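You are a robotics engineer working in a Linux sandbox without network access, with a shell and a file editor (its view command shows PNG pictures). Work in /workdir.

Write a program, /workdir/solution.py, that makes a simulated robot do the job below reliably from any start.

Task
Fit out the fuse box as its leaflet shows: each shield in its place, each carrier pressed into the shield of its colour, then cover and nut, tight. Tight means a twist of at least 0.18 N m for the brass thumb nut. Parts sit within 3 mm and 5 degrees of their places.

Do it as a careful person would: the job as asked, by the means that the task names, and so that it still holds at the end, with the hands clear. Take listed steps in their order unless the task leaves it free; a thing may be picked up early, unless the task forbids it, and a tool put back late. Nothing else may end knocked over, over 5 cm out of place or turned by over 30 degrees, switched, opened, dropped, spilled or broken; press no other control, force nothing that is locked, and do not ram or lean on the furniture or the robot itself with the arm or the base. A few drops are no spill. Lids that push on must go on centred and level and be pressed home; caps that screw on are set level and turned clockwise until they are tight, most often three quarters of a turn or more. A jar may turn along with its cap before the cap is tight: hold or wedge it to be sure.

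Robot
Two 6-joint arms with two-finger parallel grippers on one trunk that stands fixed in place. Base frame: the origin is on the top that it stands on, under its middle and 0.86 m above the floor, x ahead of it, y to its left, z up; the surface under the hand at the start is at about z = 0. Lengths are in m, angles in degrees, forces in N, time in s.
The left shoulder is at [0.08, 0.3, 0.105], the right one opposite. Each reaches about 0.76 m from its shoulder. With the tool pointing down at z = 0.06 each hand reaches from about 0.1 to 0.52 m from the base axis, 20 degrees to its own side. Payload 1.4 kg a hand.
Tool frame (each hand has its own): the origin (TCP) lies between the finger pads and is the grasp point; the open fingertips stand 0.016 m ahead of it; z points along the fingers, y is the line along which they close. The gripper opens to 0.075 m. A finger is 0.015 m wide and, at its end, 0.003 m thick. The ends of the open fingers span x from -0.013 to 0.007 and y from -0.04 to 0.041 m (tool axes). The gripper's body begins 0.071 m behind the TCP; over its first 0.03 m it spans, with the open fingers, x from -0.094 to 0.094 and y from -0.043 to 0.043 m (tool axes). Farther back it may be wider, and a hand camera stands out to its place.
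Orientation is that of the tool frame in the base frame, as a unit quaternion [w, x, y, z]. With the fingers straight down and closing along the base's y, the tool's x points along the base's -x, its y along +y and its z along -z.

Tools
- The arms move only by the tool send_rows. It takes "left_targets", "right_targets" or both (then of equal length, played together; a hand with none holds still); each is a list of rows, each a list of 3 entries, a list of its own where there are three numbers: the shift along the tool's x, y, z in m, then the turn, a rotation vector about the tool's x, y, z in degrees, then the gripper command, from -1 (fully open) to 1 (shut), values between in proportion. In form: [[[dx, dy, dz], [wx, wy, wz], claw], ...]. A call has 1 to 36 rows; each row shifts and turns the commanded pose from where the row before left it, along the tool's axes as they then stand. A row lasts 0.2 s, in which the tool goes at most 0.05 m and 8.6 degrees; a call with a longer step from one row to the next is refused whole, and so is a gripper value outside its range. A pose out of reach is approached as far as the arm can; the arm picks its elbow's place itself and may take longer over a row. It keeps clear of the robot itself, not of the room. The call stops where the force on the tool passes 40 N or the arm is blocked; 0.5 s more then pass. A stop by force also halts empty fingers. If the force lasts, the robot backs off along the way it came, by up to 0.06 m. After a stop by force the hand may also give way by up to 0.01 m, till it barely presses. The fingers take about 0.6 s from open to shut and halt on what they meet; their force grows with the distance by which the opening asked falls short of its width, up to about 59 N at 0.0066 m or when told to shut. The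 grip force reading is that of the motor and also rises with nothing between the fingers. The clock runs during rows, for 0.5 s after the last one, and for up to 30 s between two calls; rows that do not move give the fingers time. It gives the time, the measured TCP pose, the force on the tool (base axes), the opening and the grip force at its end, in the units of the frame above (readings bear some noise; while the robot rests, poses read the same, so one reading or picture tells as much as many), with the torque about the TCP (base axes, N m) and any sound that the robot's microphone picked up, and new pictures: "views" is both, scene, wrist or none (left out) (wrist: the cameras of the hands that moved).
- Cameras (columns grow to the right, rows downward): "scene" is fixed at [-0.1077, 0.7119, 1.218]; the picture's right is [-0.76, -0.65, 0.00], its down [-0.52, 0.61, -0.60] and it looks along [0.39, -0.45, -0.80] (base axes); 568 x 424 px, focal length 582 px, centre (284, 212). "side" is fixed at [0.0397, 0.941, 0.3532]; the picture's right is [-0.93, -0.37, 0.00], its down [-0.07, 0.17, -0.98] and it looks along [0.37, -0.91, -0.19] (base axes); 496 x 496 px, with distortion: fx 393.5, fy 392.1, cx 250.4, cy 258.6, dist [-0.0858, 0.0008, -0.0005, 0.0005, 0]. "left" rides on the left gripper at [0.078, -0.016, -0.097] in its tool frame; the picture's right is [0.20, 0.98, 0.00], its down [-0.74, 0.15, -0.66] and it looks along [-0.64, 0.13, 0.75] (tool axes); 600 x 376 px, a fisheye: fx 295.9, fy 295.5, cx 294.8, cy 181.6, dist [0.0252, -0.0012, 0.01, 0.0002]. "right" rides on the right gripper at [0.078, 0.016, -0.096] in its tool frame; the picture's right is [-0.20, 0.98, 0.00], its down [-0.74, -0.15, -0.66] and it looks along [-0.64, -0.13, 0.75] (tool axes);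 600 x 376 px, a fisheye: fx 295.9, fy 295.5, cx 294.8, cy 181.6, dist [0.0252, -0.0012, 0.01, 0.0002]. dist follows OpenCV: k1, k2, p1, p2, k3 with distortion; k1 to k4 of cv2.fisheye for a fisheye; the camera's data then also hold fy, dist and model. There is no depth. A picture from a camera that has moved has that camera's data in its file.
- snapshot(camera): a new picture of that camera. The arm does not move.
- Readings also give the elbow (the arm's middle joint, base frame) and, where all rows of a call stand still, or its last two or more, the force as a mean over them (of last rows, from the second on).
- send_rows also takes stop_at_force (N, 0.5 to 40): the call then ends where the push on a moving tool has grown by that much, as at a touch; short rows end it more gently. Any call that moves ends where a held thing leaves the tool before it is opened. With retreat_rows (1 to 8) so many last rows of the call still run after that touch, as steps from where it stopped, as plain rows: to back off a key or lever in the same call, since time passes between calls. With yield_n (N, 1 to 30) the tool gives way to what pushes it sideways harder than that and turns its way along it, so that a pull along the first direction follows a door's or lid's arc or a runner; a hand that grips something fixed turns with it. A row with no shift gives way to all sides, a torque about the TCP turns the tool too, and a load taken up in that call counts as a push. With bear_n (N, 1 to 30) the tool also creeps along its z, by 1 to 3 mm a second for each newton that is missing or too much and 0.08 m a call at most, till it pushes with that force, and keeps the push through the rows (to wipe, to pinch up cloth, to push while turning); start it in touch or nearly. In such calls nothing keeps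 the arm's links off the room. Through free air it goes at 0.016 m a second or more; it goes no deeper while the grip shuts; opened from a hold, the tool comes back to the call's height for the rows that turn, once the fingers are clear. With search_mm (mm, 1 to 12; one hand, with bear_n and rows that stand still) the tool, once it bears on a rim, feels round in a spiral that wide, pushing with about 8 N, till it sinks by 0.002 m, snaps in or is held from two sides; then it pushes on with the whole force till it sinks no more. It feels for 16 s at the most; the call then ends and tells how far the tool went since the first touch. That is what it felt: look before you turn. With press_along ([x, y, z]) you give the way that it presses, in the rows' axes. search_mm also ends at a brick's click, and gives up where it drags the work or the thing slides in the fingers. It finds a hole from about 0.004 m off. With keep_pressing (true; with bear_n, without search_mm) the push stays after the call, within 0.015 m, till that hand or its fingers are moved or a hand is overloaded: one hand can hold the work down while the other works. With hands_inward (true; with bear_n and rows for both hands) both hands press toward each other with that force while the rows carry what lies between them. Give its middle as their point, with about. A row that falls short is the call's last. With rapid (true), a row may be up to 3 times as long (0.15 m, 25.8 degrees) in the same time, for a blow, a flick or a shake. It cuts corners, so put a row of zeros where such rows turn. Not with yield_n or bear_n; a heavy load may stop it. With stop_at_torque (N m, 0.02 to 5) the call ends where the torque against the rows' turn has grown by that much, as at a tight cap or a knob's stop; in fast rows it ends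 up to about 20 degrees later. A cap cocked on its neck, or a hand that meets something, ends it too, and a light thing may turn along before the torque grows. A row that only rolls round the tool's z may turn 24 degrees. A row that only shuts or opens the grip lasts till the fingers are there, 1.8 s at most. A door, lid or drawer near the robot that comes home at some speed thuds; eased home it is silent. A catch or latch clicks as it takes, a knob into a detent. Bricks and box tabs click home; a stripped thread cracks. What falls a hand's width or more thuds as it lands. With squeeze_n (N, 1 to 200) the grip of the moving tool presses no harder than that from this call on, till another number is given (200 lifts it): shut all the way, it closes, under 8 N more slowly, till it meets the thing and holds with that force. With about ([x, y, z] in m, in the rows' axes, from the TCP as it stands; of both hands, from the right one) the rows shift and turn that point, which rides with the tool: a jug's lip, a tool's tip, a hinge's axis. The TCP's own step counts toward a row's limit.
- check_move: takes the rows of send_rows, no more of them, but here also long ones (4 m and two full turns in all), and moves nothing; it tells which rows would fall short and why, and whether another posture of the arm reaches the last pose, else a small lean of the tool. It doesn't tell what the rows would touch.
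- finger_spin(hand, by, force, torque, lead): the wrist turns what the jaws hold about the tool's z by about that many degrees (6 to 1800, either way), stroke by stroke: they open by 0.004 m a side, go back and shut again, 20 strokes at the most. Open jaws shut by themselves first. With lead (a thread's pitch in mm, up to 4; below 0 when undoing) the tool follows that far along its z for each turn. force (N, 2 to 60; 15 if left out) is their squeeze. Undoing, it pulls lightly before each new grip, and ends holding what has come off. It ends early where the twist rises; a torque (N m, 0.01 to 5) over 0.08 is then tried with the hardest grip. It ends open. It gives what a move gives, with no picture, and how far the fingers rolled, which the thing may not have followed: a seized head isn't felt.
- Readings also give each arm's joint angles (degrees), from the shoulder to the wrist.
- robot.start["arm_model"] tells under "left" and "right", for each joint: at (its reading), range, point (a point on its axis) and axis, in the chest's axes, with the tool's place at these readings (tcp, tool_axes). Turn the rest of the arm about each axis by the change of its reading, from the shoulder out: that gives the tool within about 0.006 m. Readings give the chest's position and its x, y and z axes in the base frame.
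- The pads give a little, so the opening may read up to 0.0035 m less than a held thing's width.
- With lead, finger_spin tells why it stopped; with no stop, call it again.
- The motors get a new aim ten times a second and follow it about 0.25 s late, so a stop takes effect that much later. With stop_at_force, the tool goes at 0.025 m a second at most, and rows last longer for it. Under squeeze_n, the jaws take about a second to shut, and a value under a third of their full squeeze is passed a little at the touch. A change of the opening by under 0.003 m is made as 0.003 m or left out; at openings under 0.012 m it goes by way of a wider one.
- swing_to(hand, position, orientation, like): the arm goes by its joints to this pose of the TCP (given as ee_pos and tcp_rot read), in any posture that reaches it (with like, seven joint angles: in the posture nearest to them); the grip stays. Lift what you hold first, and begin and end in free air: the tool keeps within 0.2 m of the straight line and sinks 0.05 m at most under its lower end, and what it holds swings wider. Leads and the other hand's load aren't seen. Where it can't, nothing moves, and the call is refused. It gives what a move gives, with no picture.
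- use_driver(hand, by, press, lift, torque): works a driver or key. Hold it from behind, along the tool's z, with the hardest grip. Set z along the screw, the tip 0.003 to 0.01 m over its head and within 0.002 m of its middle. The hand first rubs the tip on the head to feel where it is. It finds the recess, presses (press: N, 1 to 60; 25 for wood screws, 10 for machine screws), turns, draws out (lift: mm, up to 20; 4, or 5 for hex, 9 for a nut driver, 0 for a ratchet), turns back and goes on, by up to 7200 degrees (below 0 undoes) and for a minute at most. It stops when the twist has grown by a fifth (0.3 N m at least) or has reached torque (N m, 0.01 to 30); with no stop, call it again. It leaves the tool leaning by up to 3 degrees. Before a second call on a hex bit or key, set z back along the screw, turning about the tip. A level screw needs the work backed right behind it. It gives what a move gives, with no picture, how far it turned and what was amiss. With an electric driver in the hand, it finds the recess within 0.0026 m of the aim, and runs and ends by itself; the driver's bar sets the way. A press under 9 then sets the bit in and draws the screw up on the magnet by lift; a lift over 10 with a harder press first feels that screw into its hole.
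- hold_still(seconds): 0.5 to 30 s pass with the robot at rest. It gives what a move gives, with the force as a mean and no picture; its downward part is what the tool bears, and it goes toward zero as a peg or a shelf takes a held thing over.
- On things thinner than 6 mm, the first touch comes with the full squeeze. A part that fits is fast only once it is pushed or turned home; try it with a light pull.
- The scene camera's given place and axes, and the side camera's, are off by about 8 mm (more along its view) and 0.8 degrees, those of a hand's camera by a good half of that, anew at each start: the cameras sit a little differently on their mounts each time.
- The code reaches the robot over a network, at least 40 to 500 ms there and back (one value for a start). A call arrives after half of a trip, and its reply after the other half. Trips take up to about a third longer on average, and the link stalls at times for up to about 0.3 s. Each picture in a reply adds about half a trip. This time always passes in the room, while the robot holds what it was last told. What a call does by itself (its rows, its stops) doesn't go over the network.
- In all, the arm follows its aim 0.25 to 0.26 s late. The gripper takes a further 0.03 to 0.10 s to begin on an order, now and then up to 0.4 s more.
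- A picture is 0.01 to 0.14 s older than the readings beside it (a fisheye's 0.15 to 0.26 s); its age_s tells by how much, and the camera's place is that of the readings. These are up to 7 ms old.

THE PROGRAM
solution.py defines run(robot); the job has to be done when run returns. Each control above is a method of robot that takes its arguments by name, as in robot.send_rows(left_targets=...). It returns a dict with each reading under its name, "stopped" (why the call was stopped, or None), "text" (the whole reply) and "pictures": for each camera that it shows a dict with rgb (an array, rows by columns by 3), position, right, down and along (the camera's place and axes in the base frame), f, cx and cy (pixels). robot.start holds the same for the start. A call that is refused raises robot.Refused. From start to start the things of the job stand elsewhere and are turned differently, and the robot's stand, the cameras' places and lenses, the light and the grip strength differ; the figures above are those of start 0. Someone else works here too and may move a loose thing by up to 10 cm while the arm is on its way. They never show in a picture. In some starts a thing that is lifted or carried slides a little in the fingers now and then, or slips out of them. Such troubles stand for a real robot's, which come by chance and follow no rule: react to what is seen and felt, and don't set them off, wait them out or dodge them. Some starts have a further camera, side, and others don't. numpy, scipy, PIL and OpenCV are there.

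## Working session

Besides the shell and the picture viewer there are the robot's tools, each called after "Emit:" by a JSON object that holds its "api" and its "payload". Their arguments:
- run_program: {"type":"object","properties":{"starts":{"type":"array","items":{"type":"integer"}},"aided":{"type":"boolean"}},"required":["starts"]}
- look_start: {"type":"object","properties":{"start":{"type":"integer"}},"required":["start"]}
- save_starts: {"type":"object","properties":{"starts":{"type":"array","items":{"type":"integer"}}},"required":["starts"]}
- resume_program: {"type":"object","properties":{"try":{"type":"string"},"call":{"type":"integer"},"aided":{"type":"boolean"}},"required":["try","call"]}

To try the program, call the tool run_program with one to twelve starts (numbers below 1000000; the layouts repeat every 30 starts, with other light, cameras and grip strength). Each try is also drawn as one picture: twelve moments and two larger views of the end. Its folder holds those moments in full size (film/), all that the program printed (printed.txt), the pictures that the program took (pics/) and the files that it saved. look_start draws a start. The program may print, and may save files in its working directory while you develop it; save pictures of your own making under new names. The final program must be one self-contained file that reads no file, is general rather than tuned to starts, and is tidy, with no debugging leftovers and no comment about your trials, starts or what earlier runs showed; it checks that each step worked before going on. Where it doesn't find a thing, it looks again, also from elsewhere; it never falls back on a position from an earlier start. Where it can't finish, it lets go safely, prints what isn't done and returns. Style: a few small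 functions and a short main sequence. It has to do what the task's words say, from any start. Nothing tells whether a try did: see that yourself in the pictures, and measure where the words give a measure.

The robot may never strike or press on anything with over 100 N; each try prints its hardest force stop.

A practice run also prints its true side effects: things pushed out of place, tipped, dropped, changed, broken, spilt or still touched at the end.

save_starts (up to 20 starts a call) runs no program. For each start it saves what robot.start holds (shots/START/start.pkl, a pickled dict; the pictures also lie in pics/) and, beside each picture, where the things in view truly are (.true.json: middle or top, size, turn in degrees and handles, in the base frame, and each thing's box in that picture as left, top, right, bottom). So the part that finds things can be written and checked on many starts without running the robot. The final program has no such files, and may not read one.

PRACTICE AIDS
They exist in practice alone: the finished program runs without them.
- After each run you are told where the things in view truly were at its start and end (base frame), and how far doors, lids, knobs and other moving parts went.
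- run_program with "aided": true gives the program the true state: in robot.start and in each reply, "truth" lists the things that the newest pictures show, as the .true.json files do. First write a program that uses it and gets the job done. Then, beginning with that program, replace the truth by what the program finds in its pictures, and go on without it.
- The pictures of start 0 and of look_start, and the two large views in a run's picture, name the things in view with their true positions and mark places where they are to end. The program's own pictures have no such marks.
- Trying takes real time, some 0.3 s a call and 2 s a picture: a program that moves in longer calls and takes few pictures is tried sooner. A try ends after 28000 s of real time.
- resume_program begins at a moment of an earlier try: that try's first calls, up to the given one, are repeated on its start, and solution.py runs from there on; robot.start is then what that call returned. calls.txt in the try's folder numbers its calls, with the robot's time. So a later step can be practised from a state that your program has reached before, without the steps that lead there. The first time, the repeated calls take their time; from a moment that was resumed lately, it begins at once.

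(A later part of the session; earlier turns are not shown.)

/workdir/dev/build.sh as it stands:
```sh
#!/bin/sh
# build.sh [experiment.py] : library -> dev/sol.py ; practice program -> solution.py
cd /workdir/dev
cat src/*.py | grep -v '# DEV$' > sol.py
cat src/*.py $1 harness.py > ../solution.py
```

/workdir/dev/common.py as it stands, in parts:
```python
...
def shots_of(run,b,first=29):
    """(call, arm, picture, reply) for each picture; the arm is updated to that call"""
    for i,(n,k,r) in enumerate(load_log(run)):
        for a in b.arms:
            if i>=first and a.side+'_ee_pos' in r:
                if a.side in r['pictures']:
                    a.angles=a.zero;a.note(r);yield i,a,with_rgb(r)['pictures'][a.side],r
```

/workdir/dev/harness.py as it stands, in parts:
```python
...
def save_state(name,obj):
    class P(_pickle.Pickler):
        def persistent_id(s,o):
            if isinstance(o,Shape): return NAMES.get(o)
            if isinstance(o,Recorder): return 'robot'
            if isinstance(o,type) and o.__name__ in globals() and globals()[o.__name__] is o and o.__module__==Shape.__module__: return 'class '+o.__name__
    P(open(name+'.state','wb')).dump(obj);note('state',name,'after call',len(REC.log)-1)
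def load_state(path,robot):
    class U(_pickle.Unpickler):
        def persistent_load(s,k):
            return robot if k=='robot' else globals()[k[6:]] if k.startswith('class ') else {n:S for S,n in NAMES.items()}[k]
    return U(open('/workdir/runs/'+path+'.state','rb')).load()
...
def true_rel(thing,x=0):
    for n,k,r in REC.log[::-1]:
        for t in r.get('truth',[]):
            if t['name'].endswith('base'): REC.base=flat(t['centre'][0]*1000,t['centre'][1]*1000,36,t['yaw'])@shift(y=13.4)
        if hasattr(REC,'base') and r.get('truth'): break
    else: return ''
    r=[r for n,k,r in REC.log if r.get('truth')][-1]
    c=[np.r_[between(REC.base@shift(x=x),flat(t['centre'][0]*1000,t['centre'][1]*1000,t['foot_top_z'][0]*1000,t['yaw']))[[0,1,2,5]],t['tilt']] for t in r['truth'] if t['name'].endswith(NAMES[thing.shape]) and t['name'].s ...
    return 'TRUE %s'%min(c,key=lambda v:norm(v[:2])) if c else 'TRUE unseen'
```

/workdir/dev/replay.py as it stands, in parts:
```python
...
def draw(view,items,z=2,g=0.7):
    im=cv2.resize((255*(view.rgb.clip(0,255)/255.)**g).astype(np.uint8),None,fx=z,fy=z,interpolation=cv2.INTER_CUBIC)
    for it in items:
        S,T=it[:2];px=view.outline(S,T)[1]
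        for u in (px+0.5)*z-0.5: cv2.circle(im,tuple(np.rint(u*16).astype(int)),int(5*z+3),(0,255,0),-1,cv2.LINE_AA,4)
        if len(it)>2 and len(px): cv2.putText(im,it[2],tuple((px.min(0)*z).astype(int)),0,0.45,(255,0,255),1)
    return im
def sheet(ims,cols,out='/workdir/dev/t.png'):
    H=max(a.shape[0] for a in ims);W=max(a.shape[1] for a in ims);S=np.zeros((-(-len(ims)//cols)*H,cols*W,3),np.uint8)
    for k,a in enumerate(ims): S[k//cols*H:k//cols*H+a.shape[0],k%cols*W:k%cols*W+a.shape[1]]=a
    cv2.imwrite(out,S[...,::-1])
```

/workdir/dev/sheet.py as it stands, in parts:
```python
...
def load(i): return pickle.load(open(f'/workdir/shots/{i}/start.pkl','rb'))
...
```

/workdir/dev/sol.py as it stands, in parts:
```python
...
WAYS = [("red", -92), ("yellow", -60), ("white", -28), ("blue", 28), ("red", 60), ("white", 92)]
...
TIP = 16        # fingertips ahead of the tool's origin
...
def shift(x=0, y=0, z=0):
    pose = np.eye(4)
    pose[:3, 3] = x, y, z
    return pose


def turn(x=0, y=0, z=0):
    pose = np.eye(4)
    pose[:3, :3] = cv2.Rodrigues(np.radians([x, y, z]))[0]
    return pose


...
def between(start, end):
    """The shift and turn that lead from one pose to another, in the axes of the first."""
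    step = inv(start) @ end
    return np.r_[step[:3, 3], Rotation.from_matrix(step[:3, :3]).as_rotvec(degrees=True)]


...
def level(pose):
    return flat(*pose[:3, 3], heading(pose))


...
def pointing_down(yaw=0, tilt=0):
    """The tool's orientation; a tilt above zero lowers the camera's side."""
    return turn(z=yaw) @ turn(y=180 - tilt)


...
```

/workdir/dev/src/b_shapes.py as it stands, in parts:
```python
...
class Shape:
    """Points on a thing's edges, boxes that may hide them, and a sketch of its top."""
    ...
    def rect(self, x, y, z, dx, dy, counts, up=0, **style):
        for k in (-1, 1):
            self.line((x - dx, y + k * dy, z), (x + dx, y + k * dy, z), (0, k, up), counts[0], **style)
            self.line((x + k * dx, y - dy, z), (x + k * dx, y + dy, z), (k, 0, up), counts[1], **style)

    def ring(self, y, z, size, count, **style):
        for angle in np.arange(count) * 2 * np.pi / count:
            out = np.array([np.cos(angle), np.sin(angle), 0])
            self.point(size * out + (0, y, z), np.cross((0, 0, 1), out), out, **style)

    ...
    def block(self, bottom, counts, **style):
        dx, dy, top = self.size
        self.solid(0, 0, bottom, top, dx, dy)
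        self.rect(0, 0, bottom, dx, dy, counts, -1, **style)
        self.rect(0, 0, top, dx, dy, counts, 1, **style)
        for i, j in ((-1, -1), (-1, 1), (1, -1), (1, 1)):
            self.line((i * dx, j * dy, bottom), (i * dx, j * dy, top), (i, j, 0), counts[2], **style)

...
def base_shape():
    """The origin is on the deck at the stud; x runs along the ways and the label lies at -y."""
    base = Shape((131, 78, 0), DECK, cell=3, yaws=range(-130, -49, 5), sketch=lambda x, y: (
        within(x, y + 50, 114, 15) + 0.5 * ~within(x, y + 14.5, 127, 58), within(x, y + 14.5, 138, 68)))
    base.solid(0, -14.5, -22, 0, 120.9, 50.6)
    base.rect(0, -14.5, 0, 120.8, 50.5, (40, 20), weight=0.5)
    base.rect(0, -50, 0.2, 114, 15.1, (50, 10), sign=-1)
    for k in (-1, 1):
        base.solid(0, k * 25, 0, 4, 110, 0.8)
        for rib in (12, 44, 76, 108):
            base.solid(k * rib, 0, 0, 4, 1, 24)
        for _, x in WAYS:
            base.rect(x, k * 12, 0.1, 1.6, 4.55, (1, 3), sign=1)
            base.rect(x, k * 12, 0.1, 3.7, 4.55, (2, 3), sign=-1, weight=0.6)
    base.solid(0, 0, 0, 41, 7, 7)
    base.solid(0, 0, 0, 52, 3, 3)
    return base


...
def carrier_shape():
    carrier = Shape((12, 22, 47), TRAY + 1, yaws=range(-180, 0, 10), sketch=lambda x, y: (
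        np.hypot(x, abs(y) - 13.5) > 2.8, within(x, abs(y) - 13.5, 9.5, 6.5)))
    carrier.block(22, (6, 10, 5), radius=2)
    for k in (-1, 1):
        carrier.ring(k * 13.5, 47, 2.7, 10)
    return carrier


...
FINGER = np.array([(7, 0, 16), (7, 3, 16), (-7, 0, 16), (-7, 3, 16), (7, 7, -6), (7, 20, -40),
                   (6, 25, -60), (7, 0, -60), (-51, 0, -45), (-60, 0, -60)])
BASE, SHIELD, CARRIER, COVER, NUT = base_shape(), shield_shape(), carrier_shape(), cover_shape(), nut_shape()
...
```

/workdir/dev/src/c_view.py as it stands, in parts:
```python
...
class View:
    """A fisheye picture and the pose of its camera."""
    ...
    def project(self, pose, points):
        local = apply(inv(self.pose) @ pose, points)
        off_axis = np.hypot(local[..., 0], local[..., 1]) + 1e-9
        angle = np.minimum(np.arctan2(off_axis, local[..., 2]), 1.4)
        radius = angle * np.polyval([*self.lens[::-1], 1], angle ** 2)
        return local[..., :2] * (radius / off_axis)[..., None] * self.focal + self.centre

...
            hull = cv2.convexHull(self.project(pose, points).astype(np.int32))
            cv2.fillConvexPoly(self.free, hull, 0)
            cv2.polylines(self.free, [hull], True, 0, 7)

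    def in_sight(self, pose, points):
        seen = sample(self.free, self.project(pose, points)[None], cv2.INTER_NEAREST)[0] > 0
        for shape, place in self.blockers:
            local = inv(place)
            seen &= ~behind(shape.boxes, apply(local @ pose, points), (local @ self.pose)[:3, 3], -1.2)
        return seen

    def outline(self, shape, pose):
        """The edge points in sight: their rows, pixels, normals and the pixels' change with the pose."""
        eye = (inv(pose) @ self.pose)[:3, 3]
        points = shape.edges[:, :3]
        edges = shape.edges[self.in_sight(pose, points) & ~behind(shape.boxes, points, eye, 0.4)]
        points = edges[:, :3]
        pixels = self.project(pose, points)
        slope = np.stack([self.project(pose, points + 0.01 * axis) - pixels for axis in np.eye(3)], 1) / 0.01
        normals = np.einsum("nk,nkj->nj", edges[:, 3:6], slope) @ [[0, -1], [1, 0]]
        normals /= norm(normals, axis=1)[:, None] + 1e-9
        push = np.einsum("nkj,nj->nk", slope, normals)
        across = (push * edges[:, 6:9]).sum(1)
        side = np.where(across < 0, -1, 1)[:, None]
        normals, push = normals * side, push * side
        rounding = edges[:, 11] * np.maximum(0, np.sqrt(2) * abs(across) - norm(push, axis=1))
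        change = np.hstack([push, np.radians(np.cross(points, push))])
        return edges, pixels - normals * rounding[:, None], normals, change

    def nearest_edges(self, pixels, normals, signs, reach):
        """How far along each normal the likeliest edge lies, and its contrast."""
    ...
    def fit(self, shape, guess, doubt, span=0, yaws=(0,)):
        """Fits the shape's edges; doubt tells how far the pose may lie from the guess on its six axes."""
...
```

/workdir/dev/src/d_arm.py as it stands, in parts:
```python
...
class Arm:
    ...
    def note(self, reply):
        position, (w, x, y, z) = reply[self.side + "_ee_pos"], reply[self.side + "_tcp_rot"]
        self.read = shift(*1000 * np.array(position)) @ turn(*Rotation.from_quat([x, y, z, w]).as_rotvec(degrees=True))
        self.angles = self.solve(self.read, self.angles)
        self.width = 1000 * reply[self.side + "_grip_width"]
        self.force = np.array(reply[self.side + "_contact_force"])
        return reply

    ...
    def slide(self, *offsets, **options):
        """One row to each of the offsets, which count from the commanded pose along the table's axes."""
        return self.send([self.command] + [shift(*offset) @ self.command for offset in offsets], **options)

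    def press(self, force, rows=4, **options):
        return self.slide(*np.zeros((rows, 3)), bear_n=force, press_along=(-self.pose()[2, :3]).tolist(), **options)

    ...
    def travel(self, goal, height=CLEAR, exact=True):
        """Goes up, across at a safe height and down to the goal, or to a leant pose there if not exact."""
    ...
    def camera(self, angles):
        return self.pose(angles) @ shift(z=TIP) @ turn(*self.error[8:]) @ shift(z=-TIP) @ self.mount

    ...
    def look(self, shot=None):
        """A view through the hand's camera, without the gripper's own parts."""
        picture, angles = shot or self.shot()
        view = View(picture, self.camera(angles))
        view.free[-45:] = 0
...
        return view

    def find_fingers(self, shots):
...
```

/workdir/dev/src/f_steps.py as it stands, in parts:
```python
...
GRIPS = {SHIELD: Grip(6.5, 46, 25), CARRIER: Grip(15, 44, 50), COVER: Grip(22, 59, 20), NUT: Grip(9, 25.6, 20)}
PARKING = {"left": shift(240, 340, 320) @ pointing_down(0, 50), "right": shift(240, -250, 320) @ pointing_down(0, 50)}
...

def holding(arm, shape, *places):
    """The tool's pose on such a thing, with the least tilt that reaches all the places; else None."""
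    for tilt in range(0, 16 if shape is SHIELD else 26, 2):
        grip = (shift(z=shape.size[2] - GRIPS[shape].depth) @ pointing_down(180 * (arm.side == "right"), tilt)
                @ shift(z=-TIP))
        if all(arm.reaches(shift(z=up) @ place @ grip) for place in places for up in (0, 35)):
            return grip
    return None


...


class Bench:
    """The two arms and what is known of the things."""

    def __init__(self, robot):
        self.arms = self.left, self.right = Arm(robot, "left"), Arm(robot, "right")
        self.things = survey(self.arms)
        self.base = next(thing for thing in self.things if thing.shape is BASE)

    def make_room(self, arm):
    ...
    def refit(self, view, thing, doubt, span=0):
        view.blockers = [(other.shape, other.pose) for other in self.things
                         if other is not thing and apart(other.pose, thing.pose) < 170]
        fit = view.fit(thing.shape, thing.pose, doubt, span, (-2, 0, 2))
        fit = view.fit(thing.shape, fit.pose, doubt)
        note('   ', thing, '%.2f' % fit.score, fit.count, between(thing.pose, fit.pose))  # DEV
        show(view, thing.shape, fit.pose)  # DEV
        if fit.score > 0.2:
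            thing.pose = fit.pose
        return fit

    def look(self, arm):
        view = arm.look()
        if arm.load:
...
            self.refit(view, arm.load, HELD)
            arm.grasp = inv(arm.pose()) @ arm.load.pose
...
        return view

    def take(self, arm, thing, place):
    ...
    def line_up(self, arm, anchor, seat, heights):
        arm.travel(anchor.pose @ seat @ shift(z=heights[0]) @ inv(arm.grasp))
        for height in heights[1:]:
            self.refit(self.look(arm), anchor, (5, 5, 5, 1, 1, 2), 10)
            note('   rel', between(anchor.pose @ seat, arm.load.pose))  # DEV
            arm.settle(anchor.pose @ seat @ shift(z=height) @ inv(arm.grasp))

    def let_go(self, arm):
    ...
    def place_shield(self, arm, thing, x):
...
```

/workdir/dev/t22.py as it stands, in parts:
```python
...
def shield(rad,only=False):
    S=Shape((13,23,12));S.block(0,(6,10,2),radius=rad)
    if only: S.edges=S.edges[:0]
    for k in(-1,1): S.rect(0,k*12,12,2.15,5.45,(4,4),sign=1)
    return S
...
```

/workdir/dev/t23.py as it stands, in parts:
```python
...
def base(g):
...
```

```bash
cd /workdir/dev; python - <<'E'
s=open('src/b_shapes.py').read()
s=s.replace("base.rect(0, -49.8, 0.4, 114.2, 15.3,","base.rect(0, -50, 0.2, 114, 15.1,").replace("base.rect(x, k * 12, 0.3, 1.45, 4.8,","base.rect(x, k * 12, 0.1, 1.6, 4.55,").replace("base.rect(x, k * 12, 0.3, 3.85, 4.8,","base.rect(x, k * 12, 0.1, 3.7, 4.55,").replace("y + 49.8, 114, 15.5","y + 50, 114, 15")
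open('src/b_shapes.py','w').write(s)
s=open('src/d_arm.py').read()
s=s.replace('''        view.free[-45:] = 0
        for k in (-1, 1):
            view.blank(self.pose(angles), (FINGER + (0, self.width / 2, 0)) * (1, k, 1))
        return view
''','''        view.free[-45:] = 0
        view.fingers = [(self.pose(angles), (FINGER + (0, self.width / 2, 0)) * (1, k, 1)) for k in (-1, 1)]
        if self.load is None:
            view.mask_fingers()
        return view
''')
open('src/d_arm.py','w').write(s)
s=open('src/c_view.py').read()
a=s.index('    def blank(');b=s.index('    def in_sight')
s=s[:a]+'''    def mask_fingers(self):
        for pose, points in self.fingers:
            hull = cv2.convexHull(self.project(pose, points).astype(np.int32))
            cv2.fillConvexPoly(self.free, hull, 0)
            cv2.polylines(self.free, [hull], True, 0, 7)

'''+s[b:]
open('src/c_view.py','w').write(s)
s=open('src/f_steps.py').read()
s=s.replace("HELD = (2, 2, 2, 2, 4, 2)","HELD = (2, 0.3, 2, 0.2, 3, 0.2)")
s=s.replace('''            arm.load.pose = arm.pose() @ arm.grasp
            self.refit(view, arm.load, HELD)
            arm.grasp = inv(arm.pose()) @ arm.load.pose
''','''            arm.load.pose = arm.pose() @ squared(arm.grasp)
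            self.refit(view, arm.load, HELD)
            arm.grasp = inv(arm.pose()) @ arm.load.pose
            view.mask_fingers()
''')
s=s.replace('''class Bench:''','''def squared(grasp):
    """A thing's pose in the tool's frame once the fingers have centred and squared it."""
    pitch = np.degrees(np.arctan2(grasp[0, 2], grasp[2, 2]))
    return shift(grasp[0, 3], 0, grasp[2, 3]) @ turn(y=pitch) @ turn(z=180 * (grasp[1, 1] < 0))


class Bench:''')
open('src/f_steps.py','w').write(s)
s=open('harness.py').read().replace('shift(y=14.5)','shift(y=13.4)')
open('harness.py','w').write(s)
E
cat > x5.py <<'E'

def status(tag,b,arm,c,x,r=None):
    r=r or REC.log[-1][2]
    note(tag,between(b.base.pose@shift(x=x),arm.pose()@arm.grasp),'F',np.array(r.get(arm.side+'_mean force',arm.force)),true_rel(c,x),[str(v) for k,v in r.items() if 'sound' in k.lower() or 'hear' in k or 'micro' in k])
def run(robot):
    b=load_state('012_start0/carrier',robot);R=b.right;c=R.load
    sh=min([t for t in b.things if t.shape is SHIELD],key=lambda t:t.pose[1,3])
    R.slide((0,0,5),(0,0,10));b.look(R)
    b.line_up(R,sh,np.eye(4),(30,18,15))
    v=b.look(R);b.refit(v,sh,(5,5,5,1,1,2));b.refit(v,b.base,(5,5,5,1,1,2));note('shield in base',between(b.base.pose@shift(x=92),sh.pose),true_rel(sh,92))
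    for k in range(9):
        R.slide((0,0,-1),(0,0,-2),(0,0,-2),(0,0,-2));status('step',b,R,c,92)
    save_state('in',b)
    b.let_go(R);note(true_rel(c,92),true_rel(sh,92),between(b.base.pose@shift(x=92),c.pose))
    save_state('stood',b)
E
./build.sh x5.py
```

```text
(no output)
```

Emit:
{"api": "resume_program", "payload": {"try": "runs/012_start0", "call": 189, "aided": true}}

```text
start 0: the program ran to its end; ended at 344 s after 25 calls; force stops 0; side effects: none; picture: runs/013_start0/film.png
truly, at the start (base frame, m): fuse box base middle [0.234, 0.183, 0.044], turned -91.0 degrees; red fuse shield middle [0.28, -0.063, 0.01], turned -90.0 degrees; yellow fuse shield middle [0.208, -0.008, 0.01], turned -90.0 degrees; white fuse shield middle [0.352, -0.063, 0.01], turned -90.0 degrees; blue fuse shield middle [0.352, -0.008, 0.01], turned -90.0 degrees; red fuse shield middle [0.208, -0.063, 0.01], turned -90.0 degrees; white fuse shield middle [0.28, -0.008, 0.01], turned -90.0 degrees; fuse box cover middle [0.416, 0.22, 0.023], turned -96.0 degrees; red fuse carrier middle [0.315, -0.167, 0.029], turned -90.0 degrees; yellow fuse carrier middle [0.395, -0.223, 0.029], turned -90.0 degrees; white fuse carrier middle [0.235, -0.223, 0.029], turned -90.0 degrees; blue fuse carrier middle [0.235, -0.167, 0.029], turned -90.0 degrees; red fuse carrier middle [0.395, -0.167, 0.029], turned -90.0 degrees; white fuse carrier middle [0.315, -0.223, 0.029], turned -90.0 degrees; brass thumb nut middle [0.178, -0.195, 0.011], turned -90.0 degrees; carrier tray middle [0.29, -0.195, 0.013], turned -90.0 degrees
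truly, at the end (base frame, m): fuse box base middle [0.234, 0.183, 0.044], turned -91.0 degrees; red fuse shield middle [0.246, 0.123, 0.042], turned -92.0 degrees; yellow fuse shield middle [0.249, 0.243, 0.042], turned -91.0 degrees; white fuse shield middle [0.245, 0.09, 0.042], turned -91.0 degrees; blue fuse shield middle [0.246, 0.157, 0.044], turned -91.0 degrees; red fuse shield middle [0.249, 0.275, 0.042], turned -92.0 degrees; white fuse shield middle [0.248, 0.211, 0.042], turned -91.0 degrees; fuse box cover middle [0.416, 0.22, 0.023], turned -96.0 degrees; red fuse carrier middle [0.315, -0.168, 0.029], turned -90.0 degrees; yellow fuse carrier middle [0.395, -0.223, 0.029], turned -90.0 degrees; white fuse carrier middle [0.235, -0.223, 0.029], turned -90.0 degrees; blue fuse carrier middle [0.246, 0.09, 0.051], turned -91.0 degrees; red fuse carrier middle [0.395, -0.168, 0.029], turned -90.0 degrees; white fuse carrier middle [0.315, -0.223, 0.029], turned -90.0 degrees; brass thumb nut middle [0.178, -0.195, 0.011], turned -90.0 degrees; shield tray middle [0.28, -0.035, 0.007], turned -90.0 degrees
truly, parts that move: kitchen scale tare button slides from 0 (shut) to 2 (open) mm: -0 at the start, -0 to -0 on the way, -0 at the end
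calls 26 cpu 1 real 64
```

```bash
cd /workdir/runs; grep -v gap $(ls -d 0* | tail -1)/notes.txt | cut -c1-150
```

```text
[2]     blue carrier 0.55 74 [-0.5  0.1 -0.7 -0.  -0.2  0. ]
[4]     blue carrier 0.54 74 [ 0.6 -0.2  0.5 -0.  -0.1 -0. ]
[4]     white shield 0.88 60 [ 0.3  1.6 -1.  -0.2  0.  -0.2]
[4]    rel [-0.3 -2.4 36.2  0.4  0.1 -0.2]
[7]     blue carrier 0.52 74 [-0.3 -0.  -0.7 -0.  -0.5 -0. ]
[7]     white shield 0.83 47 [ 0.3  0.   0.6 -0.2  0.2 -0. ]
[7]    rel [-0.7  0.  17.4  0.4 -0.6 -0.2]
[12]     blue carrier 0.51 74 [-0.1  0.1 -0.2 -0.  -0.2  0. ]
[12]     white shield 0.70 44 [-0.8 -1.5  0.   0.1 -0.   0. ]
[12]     base 0.77 115 [-0.4 -1.6  0.5 -0.7  0.3  0.2]
[12] shield in base [-0.2 -0.1 -0.7 -0.5 -0.1 -1.1] TRUE [ 0.8 -0.8  0.  -1.   0. ]
[13] step [ 1.2  0.6 12.2 -0.7 -0.4 -1. ] F [1.  2.  0.5] TRUE [ 0.8  0.2 12.  -1.   4. ] []
[14] step [ 1.1  0.8  8.9 -0.7 -0.4 -1. ] F [1.4 2.5 0.5] TRUE [ 0.8  0.2  9.  -1.   4. ] []
[15] step [ 1.5  0.4  7.  -0.7 -0.4 -1. ] F [1.6 2.6 0.3] TRUE [ 1.8 -0.8  7.  -1.   4. ] []
[16] step [ 1.5  0.2  5.5 -0.7 -0.4 -1. ] F [0.9 2.5 0.1] TRUE [ 1.8 -0.8  6.  -1.   4. ] []
[17] step [ 1.3 -0.   3.9 -0.7 -0.3 -1. ] F [0.9 2.  0.3] TRUE [ 0.8  0.2  4.  -1.   4. ] []
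[18] step [ 1.2  0.3  1.6 -0.7 -0.4 -1. ] F [0.7 1.5 0.1] TRUE [ 0.8  0.2  2.  -1.   4. ] []
[19] step [ 1.6  0.3 -1.3 -0.7 -0.4 -1. ] F [1.2 2.4 0.2] TRUE [ 0.8 -0.8 -1.  -1.   4. ] []
[20] step [ 1.1 -0.5 -2.7 -0.7 -0.4 -0.9] F [1.1 1.5 0.3] TRUE [ 0.8  0.2 -2.  -1.   4. ] []
[21] step [ 1.7 -0.3 -5.4 -0.7 -0.4 -0.9] F [1.2 2.6 0.3] TRUE [ 1.8 -0.8 -5.  -1.   4. ] []
[21] state in after call 21
[25]     blue carrier 0.55 83 [-0.2 -1.9 -3.2 -1.9 -0.3  2.5]
[25] TRUE [ 0.8  0.2 -9.   0.   0. ] TRUE [ 0.8 -0.8  0.   0.   0. ] [ 1.5 -2.3 -8.6 -2.6 -0.7  1.6]
[25] state stood after call 25
```

```bash
cd /workdir/dev; cat > t24.py <<'E'
from common import *
b=load_state('013_start0/in');R=b.right
rv=lambda T:between(level(T),T)[3:]
print('base',rv(b.base.pose),'carrier',rv(R.pose()@R.grasp),'grasp',between(shift(z=TIP+32)@inv(pointing_down(180,6)),R.grasp))
print([ (str(t),rv(t.pose)) for t in b.things if t.shape is SHIELD])
for run,I in(('012_start0',(178,181,183,188)),('013_start0',(2,4,7,12,21,22))):
    L=pickle.load(open(f'../runs/{run}/log.pkl','rb'))
    for i in I:
        r=L[i][2];R.angles=R.zero;R.note(r)
        print(i,rv(R.pose()@inv(pointing_down(180,6))),R.angles,[(x['tilt'],x['size'],x['foot_top_z']) for x in r['truth'] if x['name'].startswith('blue fuse c')])
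E
python t24.py
```

```text
base [ 0.   0.6 -0. ] carrier [-0.7  0.1  0. ] grasp [ 4.5  0.1  0.1 -0.  -3.7  0. ]
[('yellow shield', array([-0.4,  0.8,  0. ])), ('blue shield', array([ 0.6,  8.3, -0. ])), ('white shield', array([ 0.2,  0.4, -0. ])), ('red shield', array([ 1.1,  1.5, -0. ])), ('white shield', array([-0.5,  0.5,  0. ])), ('red shield', array([-1. , -0.5, -0. ]))]
178 [-0.   0.1  0. ] [ 41.2  -7.2 126.9  56.3  84.6 -47.9] [(0, [0.024, 0.044, 0.047], [0.005, 0.052])]
181 [ 0.   1.1 -0. ] [ 65.3  42.   48.   82.8  86.6 -21.3] [(1, [0.024, 0.044, 0.047], [0.067, 0.114])]
183 [ 1.2  2.2 -0. ] [ 65.8  38.9  56.8  75.7  87.4 -20.4] [(2, [0.024, 0.044, 0.047], [0.05, 0.099])]
188 [ 2.3  2.8 -0.1] [ 65.9  37.3  59.7  73.3  88.5 -18.8] [(3, [0.024, 0.044, 0.047], [0.049, 0.098])]
2 [ 2.5  3.4 -0.1] [ 65.9  37.3  56.6  75.8  88.5 -18.7] [(4, [0.024, 0.044, 0.047], [0.062, 0.113])]
4 [ 0.1  3.5 -0. ] [ 65.2  38.2  53.2  79.1  85.7 -21.2] [(3, [0.024, 0.044, 0.047], [0.071, 0.119])]
7 [-0.2  3.4  0. ] [ 64.9  37.8  57.9  75.   85.5 -21.5] [(3, [0.024, 0.044, 0.047], [0.053, 0.101])]
12 [-0.7  4.   0. ] [ 64.6  36.8  60.5  73.2  84.7 -21.9] [(4, [0.024, 0.044, 0.047], [0.05, 0.098])]
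21 [-0.7  3.9  0. ] [ 64.7  36.3  65.5  68.8  84.8 -22. ] [(4, [0.024, 0.044, 0.047], [0.031, 0.08])]
22 [-0.7  3.9  0. ] [ 64.8  36.3  65.3  68.9  84.8 -21.9] [(0, [0.024, 0.044, 0.047], [0.027, 0.074])]
```

```bash
cd /workdir/dev
python - <<'E'
s=open('src/c_view.py').read()
s=s.replace('''        change = np.hstack([push, np.radians(np.cross(points, push))])
        return edges, pixels - normals * rounding[:, None], normals, change
''','''        change = np.hstack([push, np.radians(np.cross(points, push))])
        crisp = (edges[:, 11] == 0) | (rounding > 0)        # a rounded edge shows only as a silhouette
        return edges[crisp], (pixels - normals * rounding[:, None])[crisp], normals[crisp], change[crisp]
''')
open('src/c_view.py','w').write(s)
E
./build.sh x5.py
cat > t25.py <<'E'
from common import *
def carrier(z0,rad,cy=13.5,r=2.7):
    S=Shape((12,22,47));S.block(z0,(6,10,5),radius=rad)
    for k in(-1,1): S.ring(k*cy,47,r,10)
    return S
b=load_state('012_start0/survey');D=[]
for run,first in(('012_start0',1),('013_start0',1)):
  for i,a,pic,r in shots_of(run,b,first):
    if a.side!='right': continue
    v=View(pic,a.camera(a.angles));v.fingers=[(a.pose(),(FINGER+(0,a.width/2,0))*(1,k,1)) for k in(-1,1)];v.free[-45:]=0
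    if a.width<44: D.append(('held',v,a.pose()@shift(z=TIP)@inv(pointing_down(180,6))@shift(z=-32),(3,.5,3,.2,5,.2)))
    elif run=='012_start0':
        v.mask_fingers()
        for t in b.things:
            if t.shape is CARRIER and norm(t.pose[:3,3]+(0,0,40)-v.pose[:3,3])<215 and len(v.outline(CARRIER,t.pose)[0])>45 and (i<30 or i>170): D.append((t.colour+str(i),v,t.pose,(4,4,4,5,5,2)))
print([d[0] for d in D])
for z0,rad in((22,2),(21,2),(20,2),(22,1),(21,1),(22,3),(21,3),(20,3)):
    S=carrier(z0,rad);o=[];sc=[]
    for n,v,T,doubt in D:
        f=v.fit(S,T,doubt,5);f=v.fit(S,f.pose,doubt);sc.append(f.score);o.append(between(T@shift(z=47),f.pose@shift(z=47)))
    o=np.array(o);H=np.array([d[0]=='held' for d in D])
    print(z0,rad,'score %.3f'%np.mean(sc),'held',o[H].mean(0),o[H].std(0)[4].round(1),'free',o[~H].mean(0),np.sqrt((o[~H]**2).mean(0)))
E
python t25.py
```

```text
['red16', 'white16', 'blue18', 'white18', 'red20', 'blue20', 'white20', 'white20', 'yellow20', 'blue28', 'white28', 'red172', 'blue172', 'white172', 'red175', 'blue175', 'white175', 'held', 'held', 'held', 'held', 'held', 'held', 'held', 'held']
22 2 score 0.665 held [-1.4 -0.   0.6 -0.  -3.1 -0. ] 0.7 free [ 0.3  0.6 -0.4 -0.9 -0.9  0.2] [0.5 0.8 1.  1.3 1.5 0.5]
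21 2 score 0.689 held [-2.2  0.3 -0.1 -0.1 -1.5 -0. ] 0.4 free [ 0.1  0.9 -0.9 -0.5 -0.5  0. ] [0.4 1.2 1.2 0.9 0.8 0.3]
20 2 score 0.671 held [-3.1  0.5 -1.  -0.1 -0.3 -0. ] 0.5 free [-0.   1.2 -1.4 -0.1 -0.1 -0.1] [0.5 1.6 1.7 0.5 0.5 0.3]
22 1 score 0.655 held [-2.6  0.3 -0.5 -0.1 -2.8 -0. ] 0.5 free [-0.3  1.3 -2.3 -0.9 -1.   0.1] [0.8 1.7 2.5 1.3 1.5 0.4]
21 1 score 0.657 held [-3.8  0.6 -1.6 -0.1 -1.8 -0. ] 0.6 free [-0.3  1.5 -2.7 -0.5 -0.5  0. ] [0.8 2.  2.9 0.9 0.9 0.3]
22 3 score 0.614 held [-0.7 -0.2  1.3  0.  -3.8  0. ] 0.9 free [ 0.7 -0.2  1.3 -0.9 -1.   0.2] [1.1 0.7 1.5 1.4 1.9 0.6]
21 3 score 0.651 held [-1.3  0.1  0.8 -0.  -2.1  0. ] 1.1 free [ 0.6  0.2  0.9 -0.6 -0.4  0.1] [0.9 0.6 1.1 0.9 1.1 0.4]
20 3 score 0.645 held [-2.3  0.3 -0.1 -0.  -0.9  0. ] 0.7 free [ 0.4  0.5  0.3 -0.2 -0.1 -0. ] [0.7 0.9 0.8 0.6 0.8 0.3]
```

```bash
cd /workdir/dev; cat >> t25.py <<'E'
S=carrier(21,2);ims=[]
for n,v,T,doubt in [d for d in D if d[0] in('blue175','held')][:6:4]:
    f=v.fit(S,T,doubt,5);f=v.fit(S,f.pose,doubt);print(n,between(T,f.pose))
    e,px,nn,J=v.outline(S,f.pose);c=px.mean(0).astype(int)
    ims.append(draw(v,[(S,f.pose)],5)[5*(c[1]-55):5*(c[1]+55),5*(c[0]-65):5*(c[0]+65)])
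sheet(ims,2)
E
sed -i 's/for z0,rad in((22,2).*/for z0,rad in((20.5,2),(20.5,2.4)):/' t25.py; python t25.py | tail -4
```

```text
20.5 2 score 0.680 held [-2.7  0.4 -0.6 -0.1 -1.  -0. ] 0.4 free [ 0.   1.  -1.2 -0.3 -0.3 -0. ] [0.4 1.4 1.4 0.7 0.6 0.3]
20.5 2.4 score 0.680 held [-2.2  0.3 -0.1 -0.  -1.1 -0. ] 0.4 free [ 0.2  0.7 -0.4 -0.3 -0.3  0. ] [0.5 1.1 0.9 0.7 0.6 0.3]
blue175 [ 1.1  0.4  0.2  0.1 -1.5 -0. ]
held [-0.9  0.2  0.2 -0.  -1.2 -0. ]
```

View /workdir/dev/t.png

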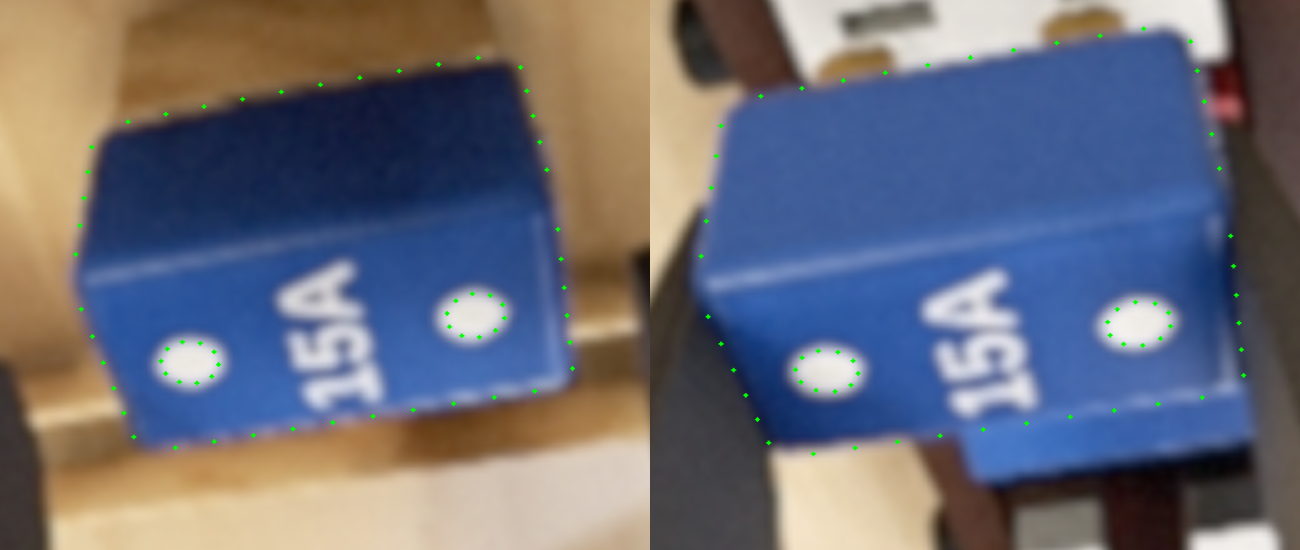

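```bash
cd /workdir/dev; python - <<'E'
s=open('src/b_shapes.py').read()
s=s.replace("carrier.block(22, (6, 10, 5), radius=2)","carrier.block(20.6, (8, 12, 6), radius=2.3)")
open('src/b_shapes.py','w').write(s)
s=open('src/f_steps.py').read()
s=s.replace("HELD = (2, 0.3, 2, 0.2, 3, 0.2)","HELD = (2, 0.3, 2, 0.2, 1.5, 0.2)")
s=s.replace('''    for tilt in range(0, 16 if shape is SHIELD else 26, 2):
        grip = (shift(z=shape.size[2] - GRIPS[shape].depth) @ pointing_down(180 * (arm.side == "right"), tilt)
                @ shift(z=-TIP))
''','''    for tilt in range(0, 26 if shape is CARRIER else 16, 2):
        grip = (shift(z=shape.size[2] - GRIPS[shape].depth) @ pointing_down(180 * (arm.side == "right"), tilt)
                @ shift(z=-TIP))
''')
s=s.replace('''        fit = view.fit(thing.shape, thing.pose, doubt, span, (-2, 0, 2))
        fit = view.fit(thing.shape, fit.pose, doubt)
''','''        guess = thing.pose if any(thing is arm.load for arm in self.arms) else level(thing.pose)
        fit = view.fit(thing.shape, guess, doubt, span, (-2, 0, 2))
''')
s=s.replace("arm.travel(anchor.pose @ seat @ shift(z=heights[0])","arm.travel(level(anchor.pose) @ seat @ shift(z=heights[0])")
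s+='''
    def set_carrier(self, arm, thing, shield, force):
        self.take(arm, thing, level(shield.pose) @ shift(z=-9))
        self.line_up(arm, shield, np.eye(4), (30, 18, 15))
        arm.slide(*[(0, 0, -down) for down in (*range(2, 25, 2), 24)])
        note('   down', between(shield.pose, arm.pose() @ arm.grasp), arm.force, sounds(), true_rel(thing))  # DEV
        for push in force:
            arm.press(push, 8)
            note('   pressed', between(shield.pose, arm.pose() @ arm.grasp), arm.force, sounds(), true_rel(thing))  # DEV
        self.refit(self.let_go(arm), self.base, (5, 5, 5, 1, 1, 2))
        note('   PLACED', between(self.base.pose, thing.pose), true_rel(thing))  # DEV
'''
open('src/f_steps.py','w').write(s)
E
cat >> harness.py <<'E'
KNOWN={'stopped','text','time','pictures','truth','arm_model','chest position','chest axes'}
def sounds():
    r=REC.log[-1][2]
    return [k+': '+str(v) for k,v in r.items() if k not in KNOWN and not k.startswith(('left_','right_')) and 'joints allow' not in k]
E
cat > x6.py <<'E'

def run(robot):
    b=load_state('012_start0/survey',robot)
    left=sorted([t for t in b.things if t.shape is SHIELD],key=lambda t:-t.pose[1,3]+t.pose[0,3]*0.2);sh=[]
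    b.spots=[t.pose for t in left]
    for k,(colour,x) in enumerate(WAYS):
        thing=[t for t in left if t.colour==colour][0];left.remove(thing);sh.append(thing)
        b.place_shield(b.left,thing,x)
    b.shields=sh;save_state('shields',b)
    left=[t for t in b.things if t.shape is CARRIER]
    for k in (2,1,0,4,3,5):
        thing=[t for t in left if t.colour==WAYS[k][0]][0];left.remove(thing)
        b.set_carrier(b.right,thing,sh[5],[] if k<5 else [8,30])
        if k<5: b.set_carrier(b.left,thing,sh[k],[8,30])
        save_state('carrier%d'%k,b)
E
./build.sh x6.py
```

```text
(no output)
```

Emit:
{"api": "resume_program", "payload": {"try": "runs/012_start0", "call": 28, "aided": true}}

```text
start 0: the program ran to its end; ended at 466 s after 271 calls; force stops 0; side effects: none; picture: runs/014_start0/film.png
truly, at the start (base frame, m): fuse box base middle [0.234, 0.183, 0.044], turned -91.0 degrees; red fuse shield middle [0.28, -0.063, 0.01], turned -90.0 degrees; yellow fuse shield middle [0.208, -0.008, 0.01], turned -90.0 degrees; white fuse shield middle [0.352, -0.063, 0.01], turned -90.0 degrees; blue fuse shield middle [0.352, -0.008, 0.01], turned -90.0 degrees; red fuse shield middle [0.208, -0.063, 0.01], turned -90.0 degrees; white fuse shield middle [0.28, -0.008, 0.01], turned -90.0 degrees; fuse box cover middle [0.416, 0.22, 0.023], turned -96.0 degrees; red fuse carrier middle [0.315, -0.167, 0.029], turned -90.0 degrees; yellow fuse carrier middle [0.395, -0.223, 0.029], turned -90.0 degrees; white fuse carrier middle [0.235, -0.223, 0.029], turned -90.0 degrees; blue fuse carrier middle [0.235, -0.167, 0.029], turned -90.0 degrees; red fuse carrier middle [0.395, -0.167, 0.029], turned -90.0 degrees; white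 fuse carrier middle [0.315, -0.223, 0.029], turned -90.0 degrees; brass thumb nut middle [0.178, -0.195, 0.011], turned -90.0 degrees; carrier tray middle [0.29, -0.195, 0.013], turned -90.0 degrees
truly, at the end (base frame, m): fuse box base middle [0.234, 0.183, 0.044], turned -91.0 degrees; red fuse shield middle [0.246, 0.123, 0.042], turned -91.0 degrees; yellow fuse shield middle [0.248, 0.242, 0.042], turned -91.0 degrees; white fuse shield middle [0.246, 0.09, 0.042], turned -91.0 degrees; blue fuse shield middle [0.246, 0.155, 0.042], turned -91.0 degrees; red fuse shield middle [0.25, 0.274, 0.042], turned -91.0 degrees; white fuse shield middle [0.248, 0.21, 0.042], turned -91.0 degrees; fuse box cover middle [0.416, 0.22, 0.023], turned -96.0 degrees; red fuse carrier middle [0.245, 0.091, 0.051], turned -91.0 degrees; yellow fuse carrier middle [0.248, 0.242, 0.051], turned -91.0 degrees; white fuse carrier middle [0.248, 0.21, 0.051], turned -91.0 degrees; blue fuse carrier middle [0.235, -0.168, 0.029], turned -90.0 degrees; red fuse carrier middle [0.395, -0.168, 0.029], turned -90.0 degrees; white fuse carrier middle [0.315, -0.223, 0.029], turned -90.0 degrees; brass thumb nut middle [0.178, -0.195, 0.011], turned -90.0 degrees; shield tray middle [0.28, -0.035, 0.007], turned -90.0 degrees
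truly, parts that move: kitchen scale tare button slides from 0 (shut) to 2 (open) mm: -0 at the start, -0 to -0 on the way, -0 at the end
Traceback (most recent call last):
  File "solution.py", line 826, in run
    try: _main(rec)
         ~~~~~^^^^^
  File "solution.py", line 787, in run
    if k<5: b.set_carrier(b.left,thing,sh[k],[8,30])
            ~~~~~~~~~~~~~^^^^^^^^^^^^^^^^^^^^^^^^^^^
  File "solution.py", line 765, in set_carrier
    self.take(arm, thing, level(shield.pose) @ shift(z=-9))
    ~~~~~~~~~^^^^^^^^^^^^^^^^^^^^^^^^^^^^^^^^^^^^^^^^^^^^^^
  File "solution.py", line 724, in take
    thing.pose = level(min(found, key=lambda seen: apart(seen.fit.pose, thing.pose)).fit.pose)
                       ~~~^^^^^^^^^^^^^^^^^^^^^^^^^^^^^^^^^^^^^^^^^^^^^^^^^^^^^^^^^^
ValueError: min() iterable argument is empty
calls 272 cpu 7 real 732
```

```bash
cd /workdir/runs; grep -E "take|down|pressed|PLACED|state" $(ls -d 0* | tail -1)/notes.txt | cut -c1-170
```

```text
[0] take red shield left tilt 0
[22]    down [ 0.5  0.5 -1.3  0.3 -0.4  0.1] [ 0.4 -1.6  5.6]
[23]    pressed [ 0.3  0.5 -1.1  0.3 -0.4  0.1] [ 1.5 -2.   4.8]
[27]    PLACED [ 0.4  0.5 -1.2  0.1 -0.5 -0.3] TRUE [0.7 1.  0.  0.  0. ]
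[27] take yellow shield left tilt 0
[49]    down [ 0.  -0.  -0.6 -0.2 -0.2  0.1] [ 0.3 -1.1  0.2]
[50]    pressed [ 0.7 -0.  -0.8 -0.2 -0.2 -0.1] [-0.1 -0.5  4.8]
[54]    PLACED [ 0.1 -0.2 -1.1 -0.3 -0.2 -0.2] TRUE [-0.3  0.6  0.   0.   0. ]
[54] take white shield left tilt 0
[71]    down [-0.1  0.8 -0.4 -0.1 -0.1  0.2] [-0.6 -0.4  1.1]
[72]    pressed [ 0.4  0.6 -0.9 -0.1 -0.1  0.2] [-0.6 -0.4  5.8]
[76]    PLACED [-0.3  0.5 -0.5 -0.   0.2 -0.3] TRUE [-0.3  1.1  0.   0.   0. ]
[76] take blue shield left tilt 0
[92]    down [ 0.2  0.  -0.7  0.  -0.2  0.3] [0.  0.4 0.2]
[93]    pressed [-0.  -0.1 -0.8 -0.  -0.1  0.3] [ 0.2 -0.7  4.3]
[97]    PLACED [-1.5  0.1  1.   1.   0.6  0.2] TRUE [-0.2 -0.9  0.   0.   0. ]
[97] take red shield left tilt 0
[115]    down [-0.1 -0.3  0.7  0.2  0.1 -0.1] [ 0.8 -0.4  0.5]
[116]    pressed [-0.3 -0.1 -1.3  0.3 -0.  -0.1] [-0.3 -2.4  6.4]
[120]    PLACED [-1.4  0.1  0.5  0.4  1.3 -0.1] TRUE [-0.2 -0.4  0.   0.   0. ]
[120] take white shield left tilt 4
[139]    down [ 0.1  0.3 -0.8  0.  -0.2 -0.1] [ 0.5 -0.9  3.2]
[140]    pressed [ 0.1  0.3 -0.8  0.  -0.2 -0.1] [ 1.6 -1.2  2.5]
[144]    PLACED [-0.6  0.2 -0.7  0.1 -0.2 -0.2] TRUE [-0.2 -0.8  0.  -1.   0. ]
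[144] state shields after call 144
[144] take white carrier right tilt 6
[164]    down [ 0.3  0.1 -3.6  0.2  0.5  0. ] [1.3 2.9 9. ] [] TRUE [92.8  0.2 -3.  -1.   1. ]
[168]    PLACED [91.2  0.8 -3.1  1.1 -0.1 -0.3] TRUE [92.8  0.2 -2.   0.   0. ]
[168] take white carrier left tilt 0
[190]    down [-0.4 -0.4 -4.2  0.2 -0.  -0. ] [-0.1 -1.8 12.3] [] TRUE [-28.2   0.1  -4.    0.    2. ]
[191]    pressed [-0.3 -0.3 -4.1  0.2 -0.  -0. ] [ 0.2 -0.8  8.7] [] TRUE [-28.2   0.1  -4.    0.    2. ]
[192]    pressed [ -2.1  -2.5 -14.   -0.1   0.3   0.1] [-0.4 -4.3 27.4] ['heard: snap'] TRUE [-28.2   0.1  -9.    0.    2. ]
[196]    PLACED [-30.   -0.3 -12.1   0.4  -0.3  -0.5] TRUE [-27.2   0.1  -9.    0.    1. ]
[196] state carrier2 after call 196
[196] take yellow carrier right tilt 6
[212]    down [ 0.2 -0.2 -9.  -0.1 -0.1  0.3] [0.2 3.1 1.4] [] TRUE [92.8  0.2 -9.  -1.   0. ]
[216]    PLACED [92.4  0.6 -9.5  0.3 -1.  -0.9] TRUE [92.8  0.2 -9.  -1.   0. ]
[216] take yellow carrier left tilt 0
[235]    down [-0.  -0.5 -4.4  0.3 -0.4  0.3] [ 0.3 -3.4 17. ] [] TRUE [-60.2  -0.4  -4.    0.    2. ]
[236]    pressed [ 0.3 -0.4 -4.   0.3 -0.4  0.2] [ 0.8 -2.4  8.1] [] TRUE [-60.2  -0.4  -4.    0.    2. ]
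[237]    pressed [ -1.3  -2.5 -13.3  -0.1  -0.1   0.3] [ 0.7 -5.8 28.9] ['heard: snap'] TRUE [-60.2  -0.4  -9.    0.    2. ]
[241]    PLACED [-64.   -1.  -12.8  -0.   -1.7  -0.5] TRUE [-59.2  -0.4  -9.    0.    1. ]
[241] state carrier1 after call 241
[241] take red carrier right tilt 6
[262]    down [ 3.2 -1.4  6.1  0.2  0.7  0.3] [ 0.6 -0.4 27.5] [] TRUE [95.8 -0.7 11.   0.   2. ]
[266]    PLACED [95.8 -0.4  5.3 -1.3 -0.9 -0.7] TRUE [91.8 -0.8 -9.   0.   0. ]
[266] take red carrier left tilt 0
```

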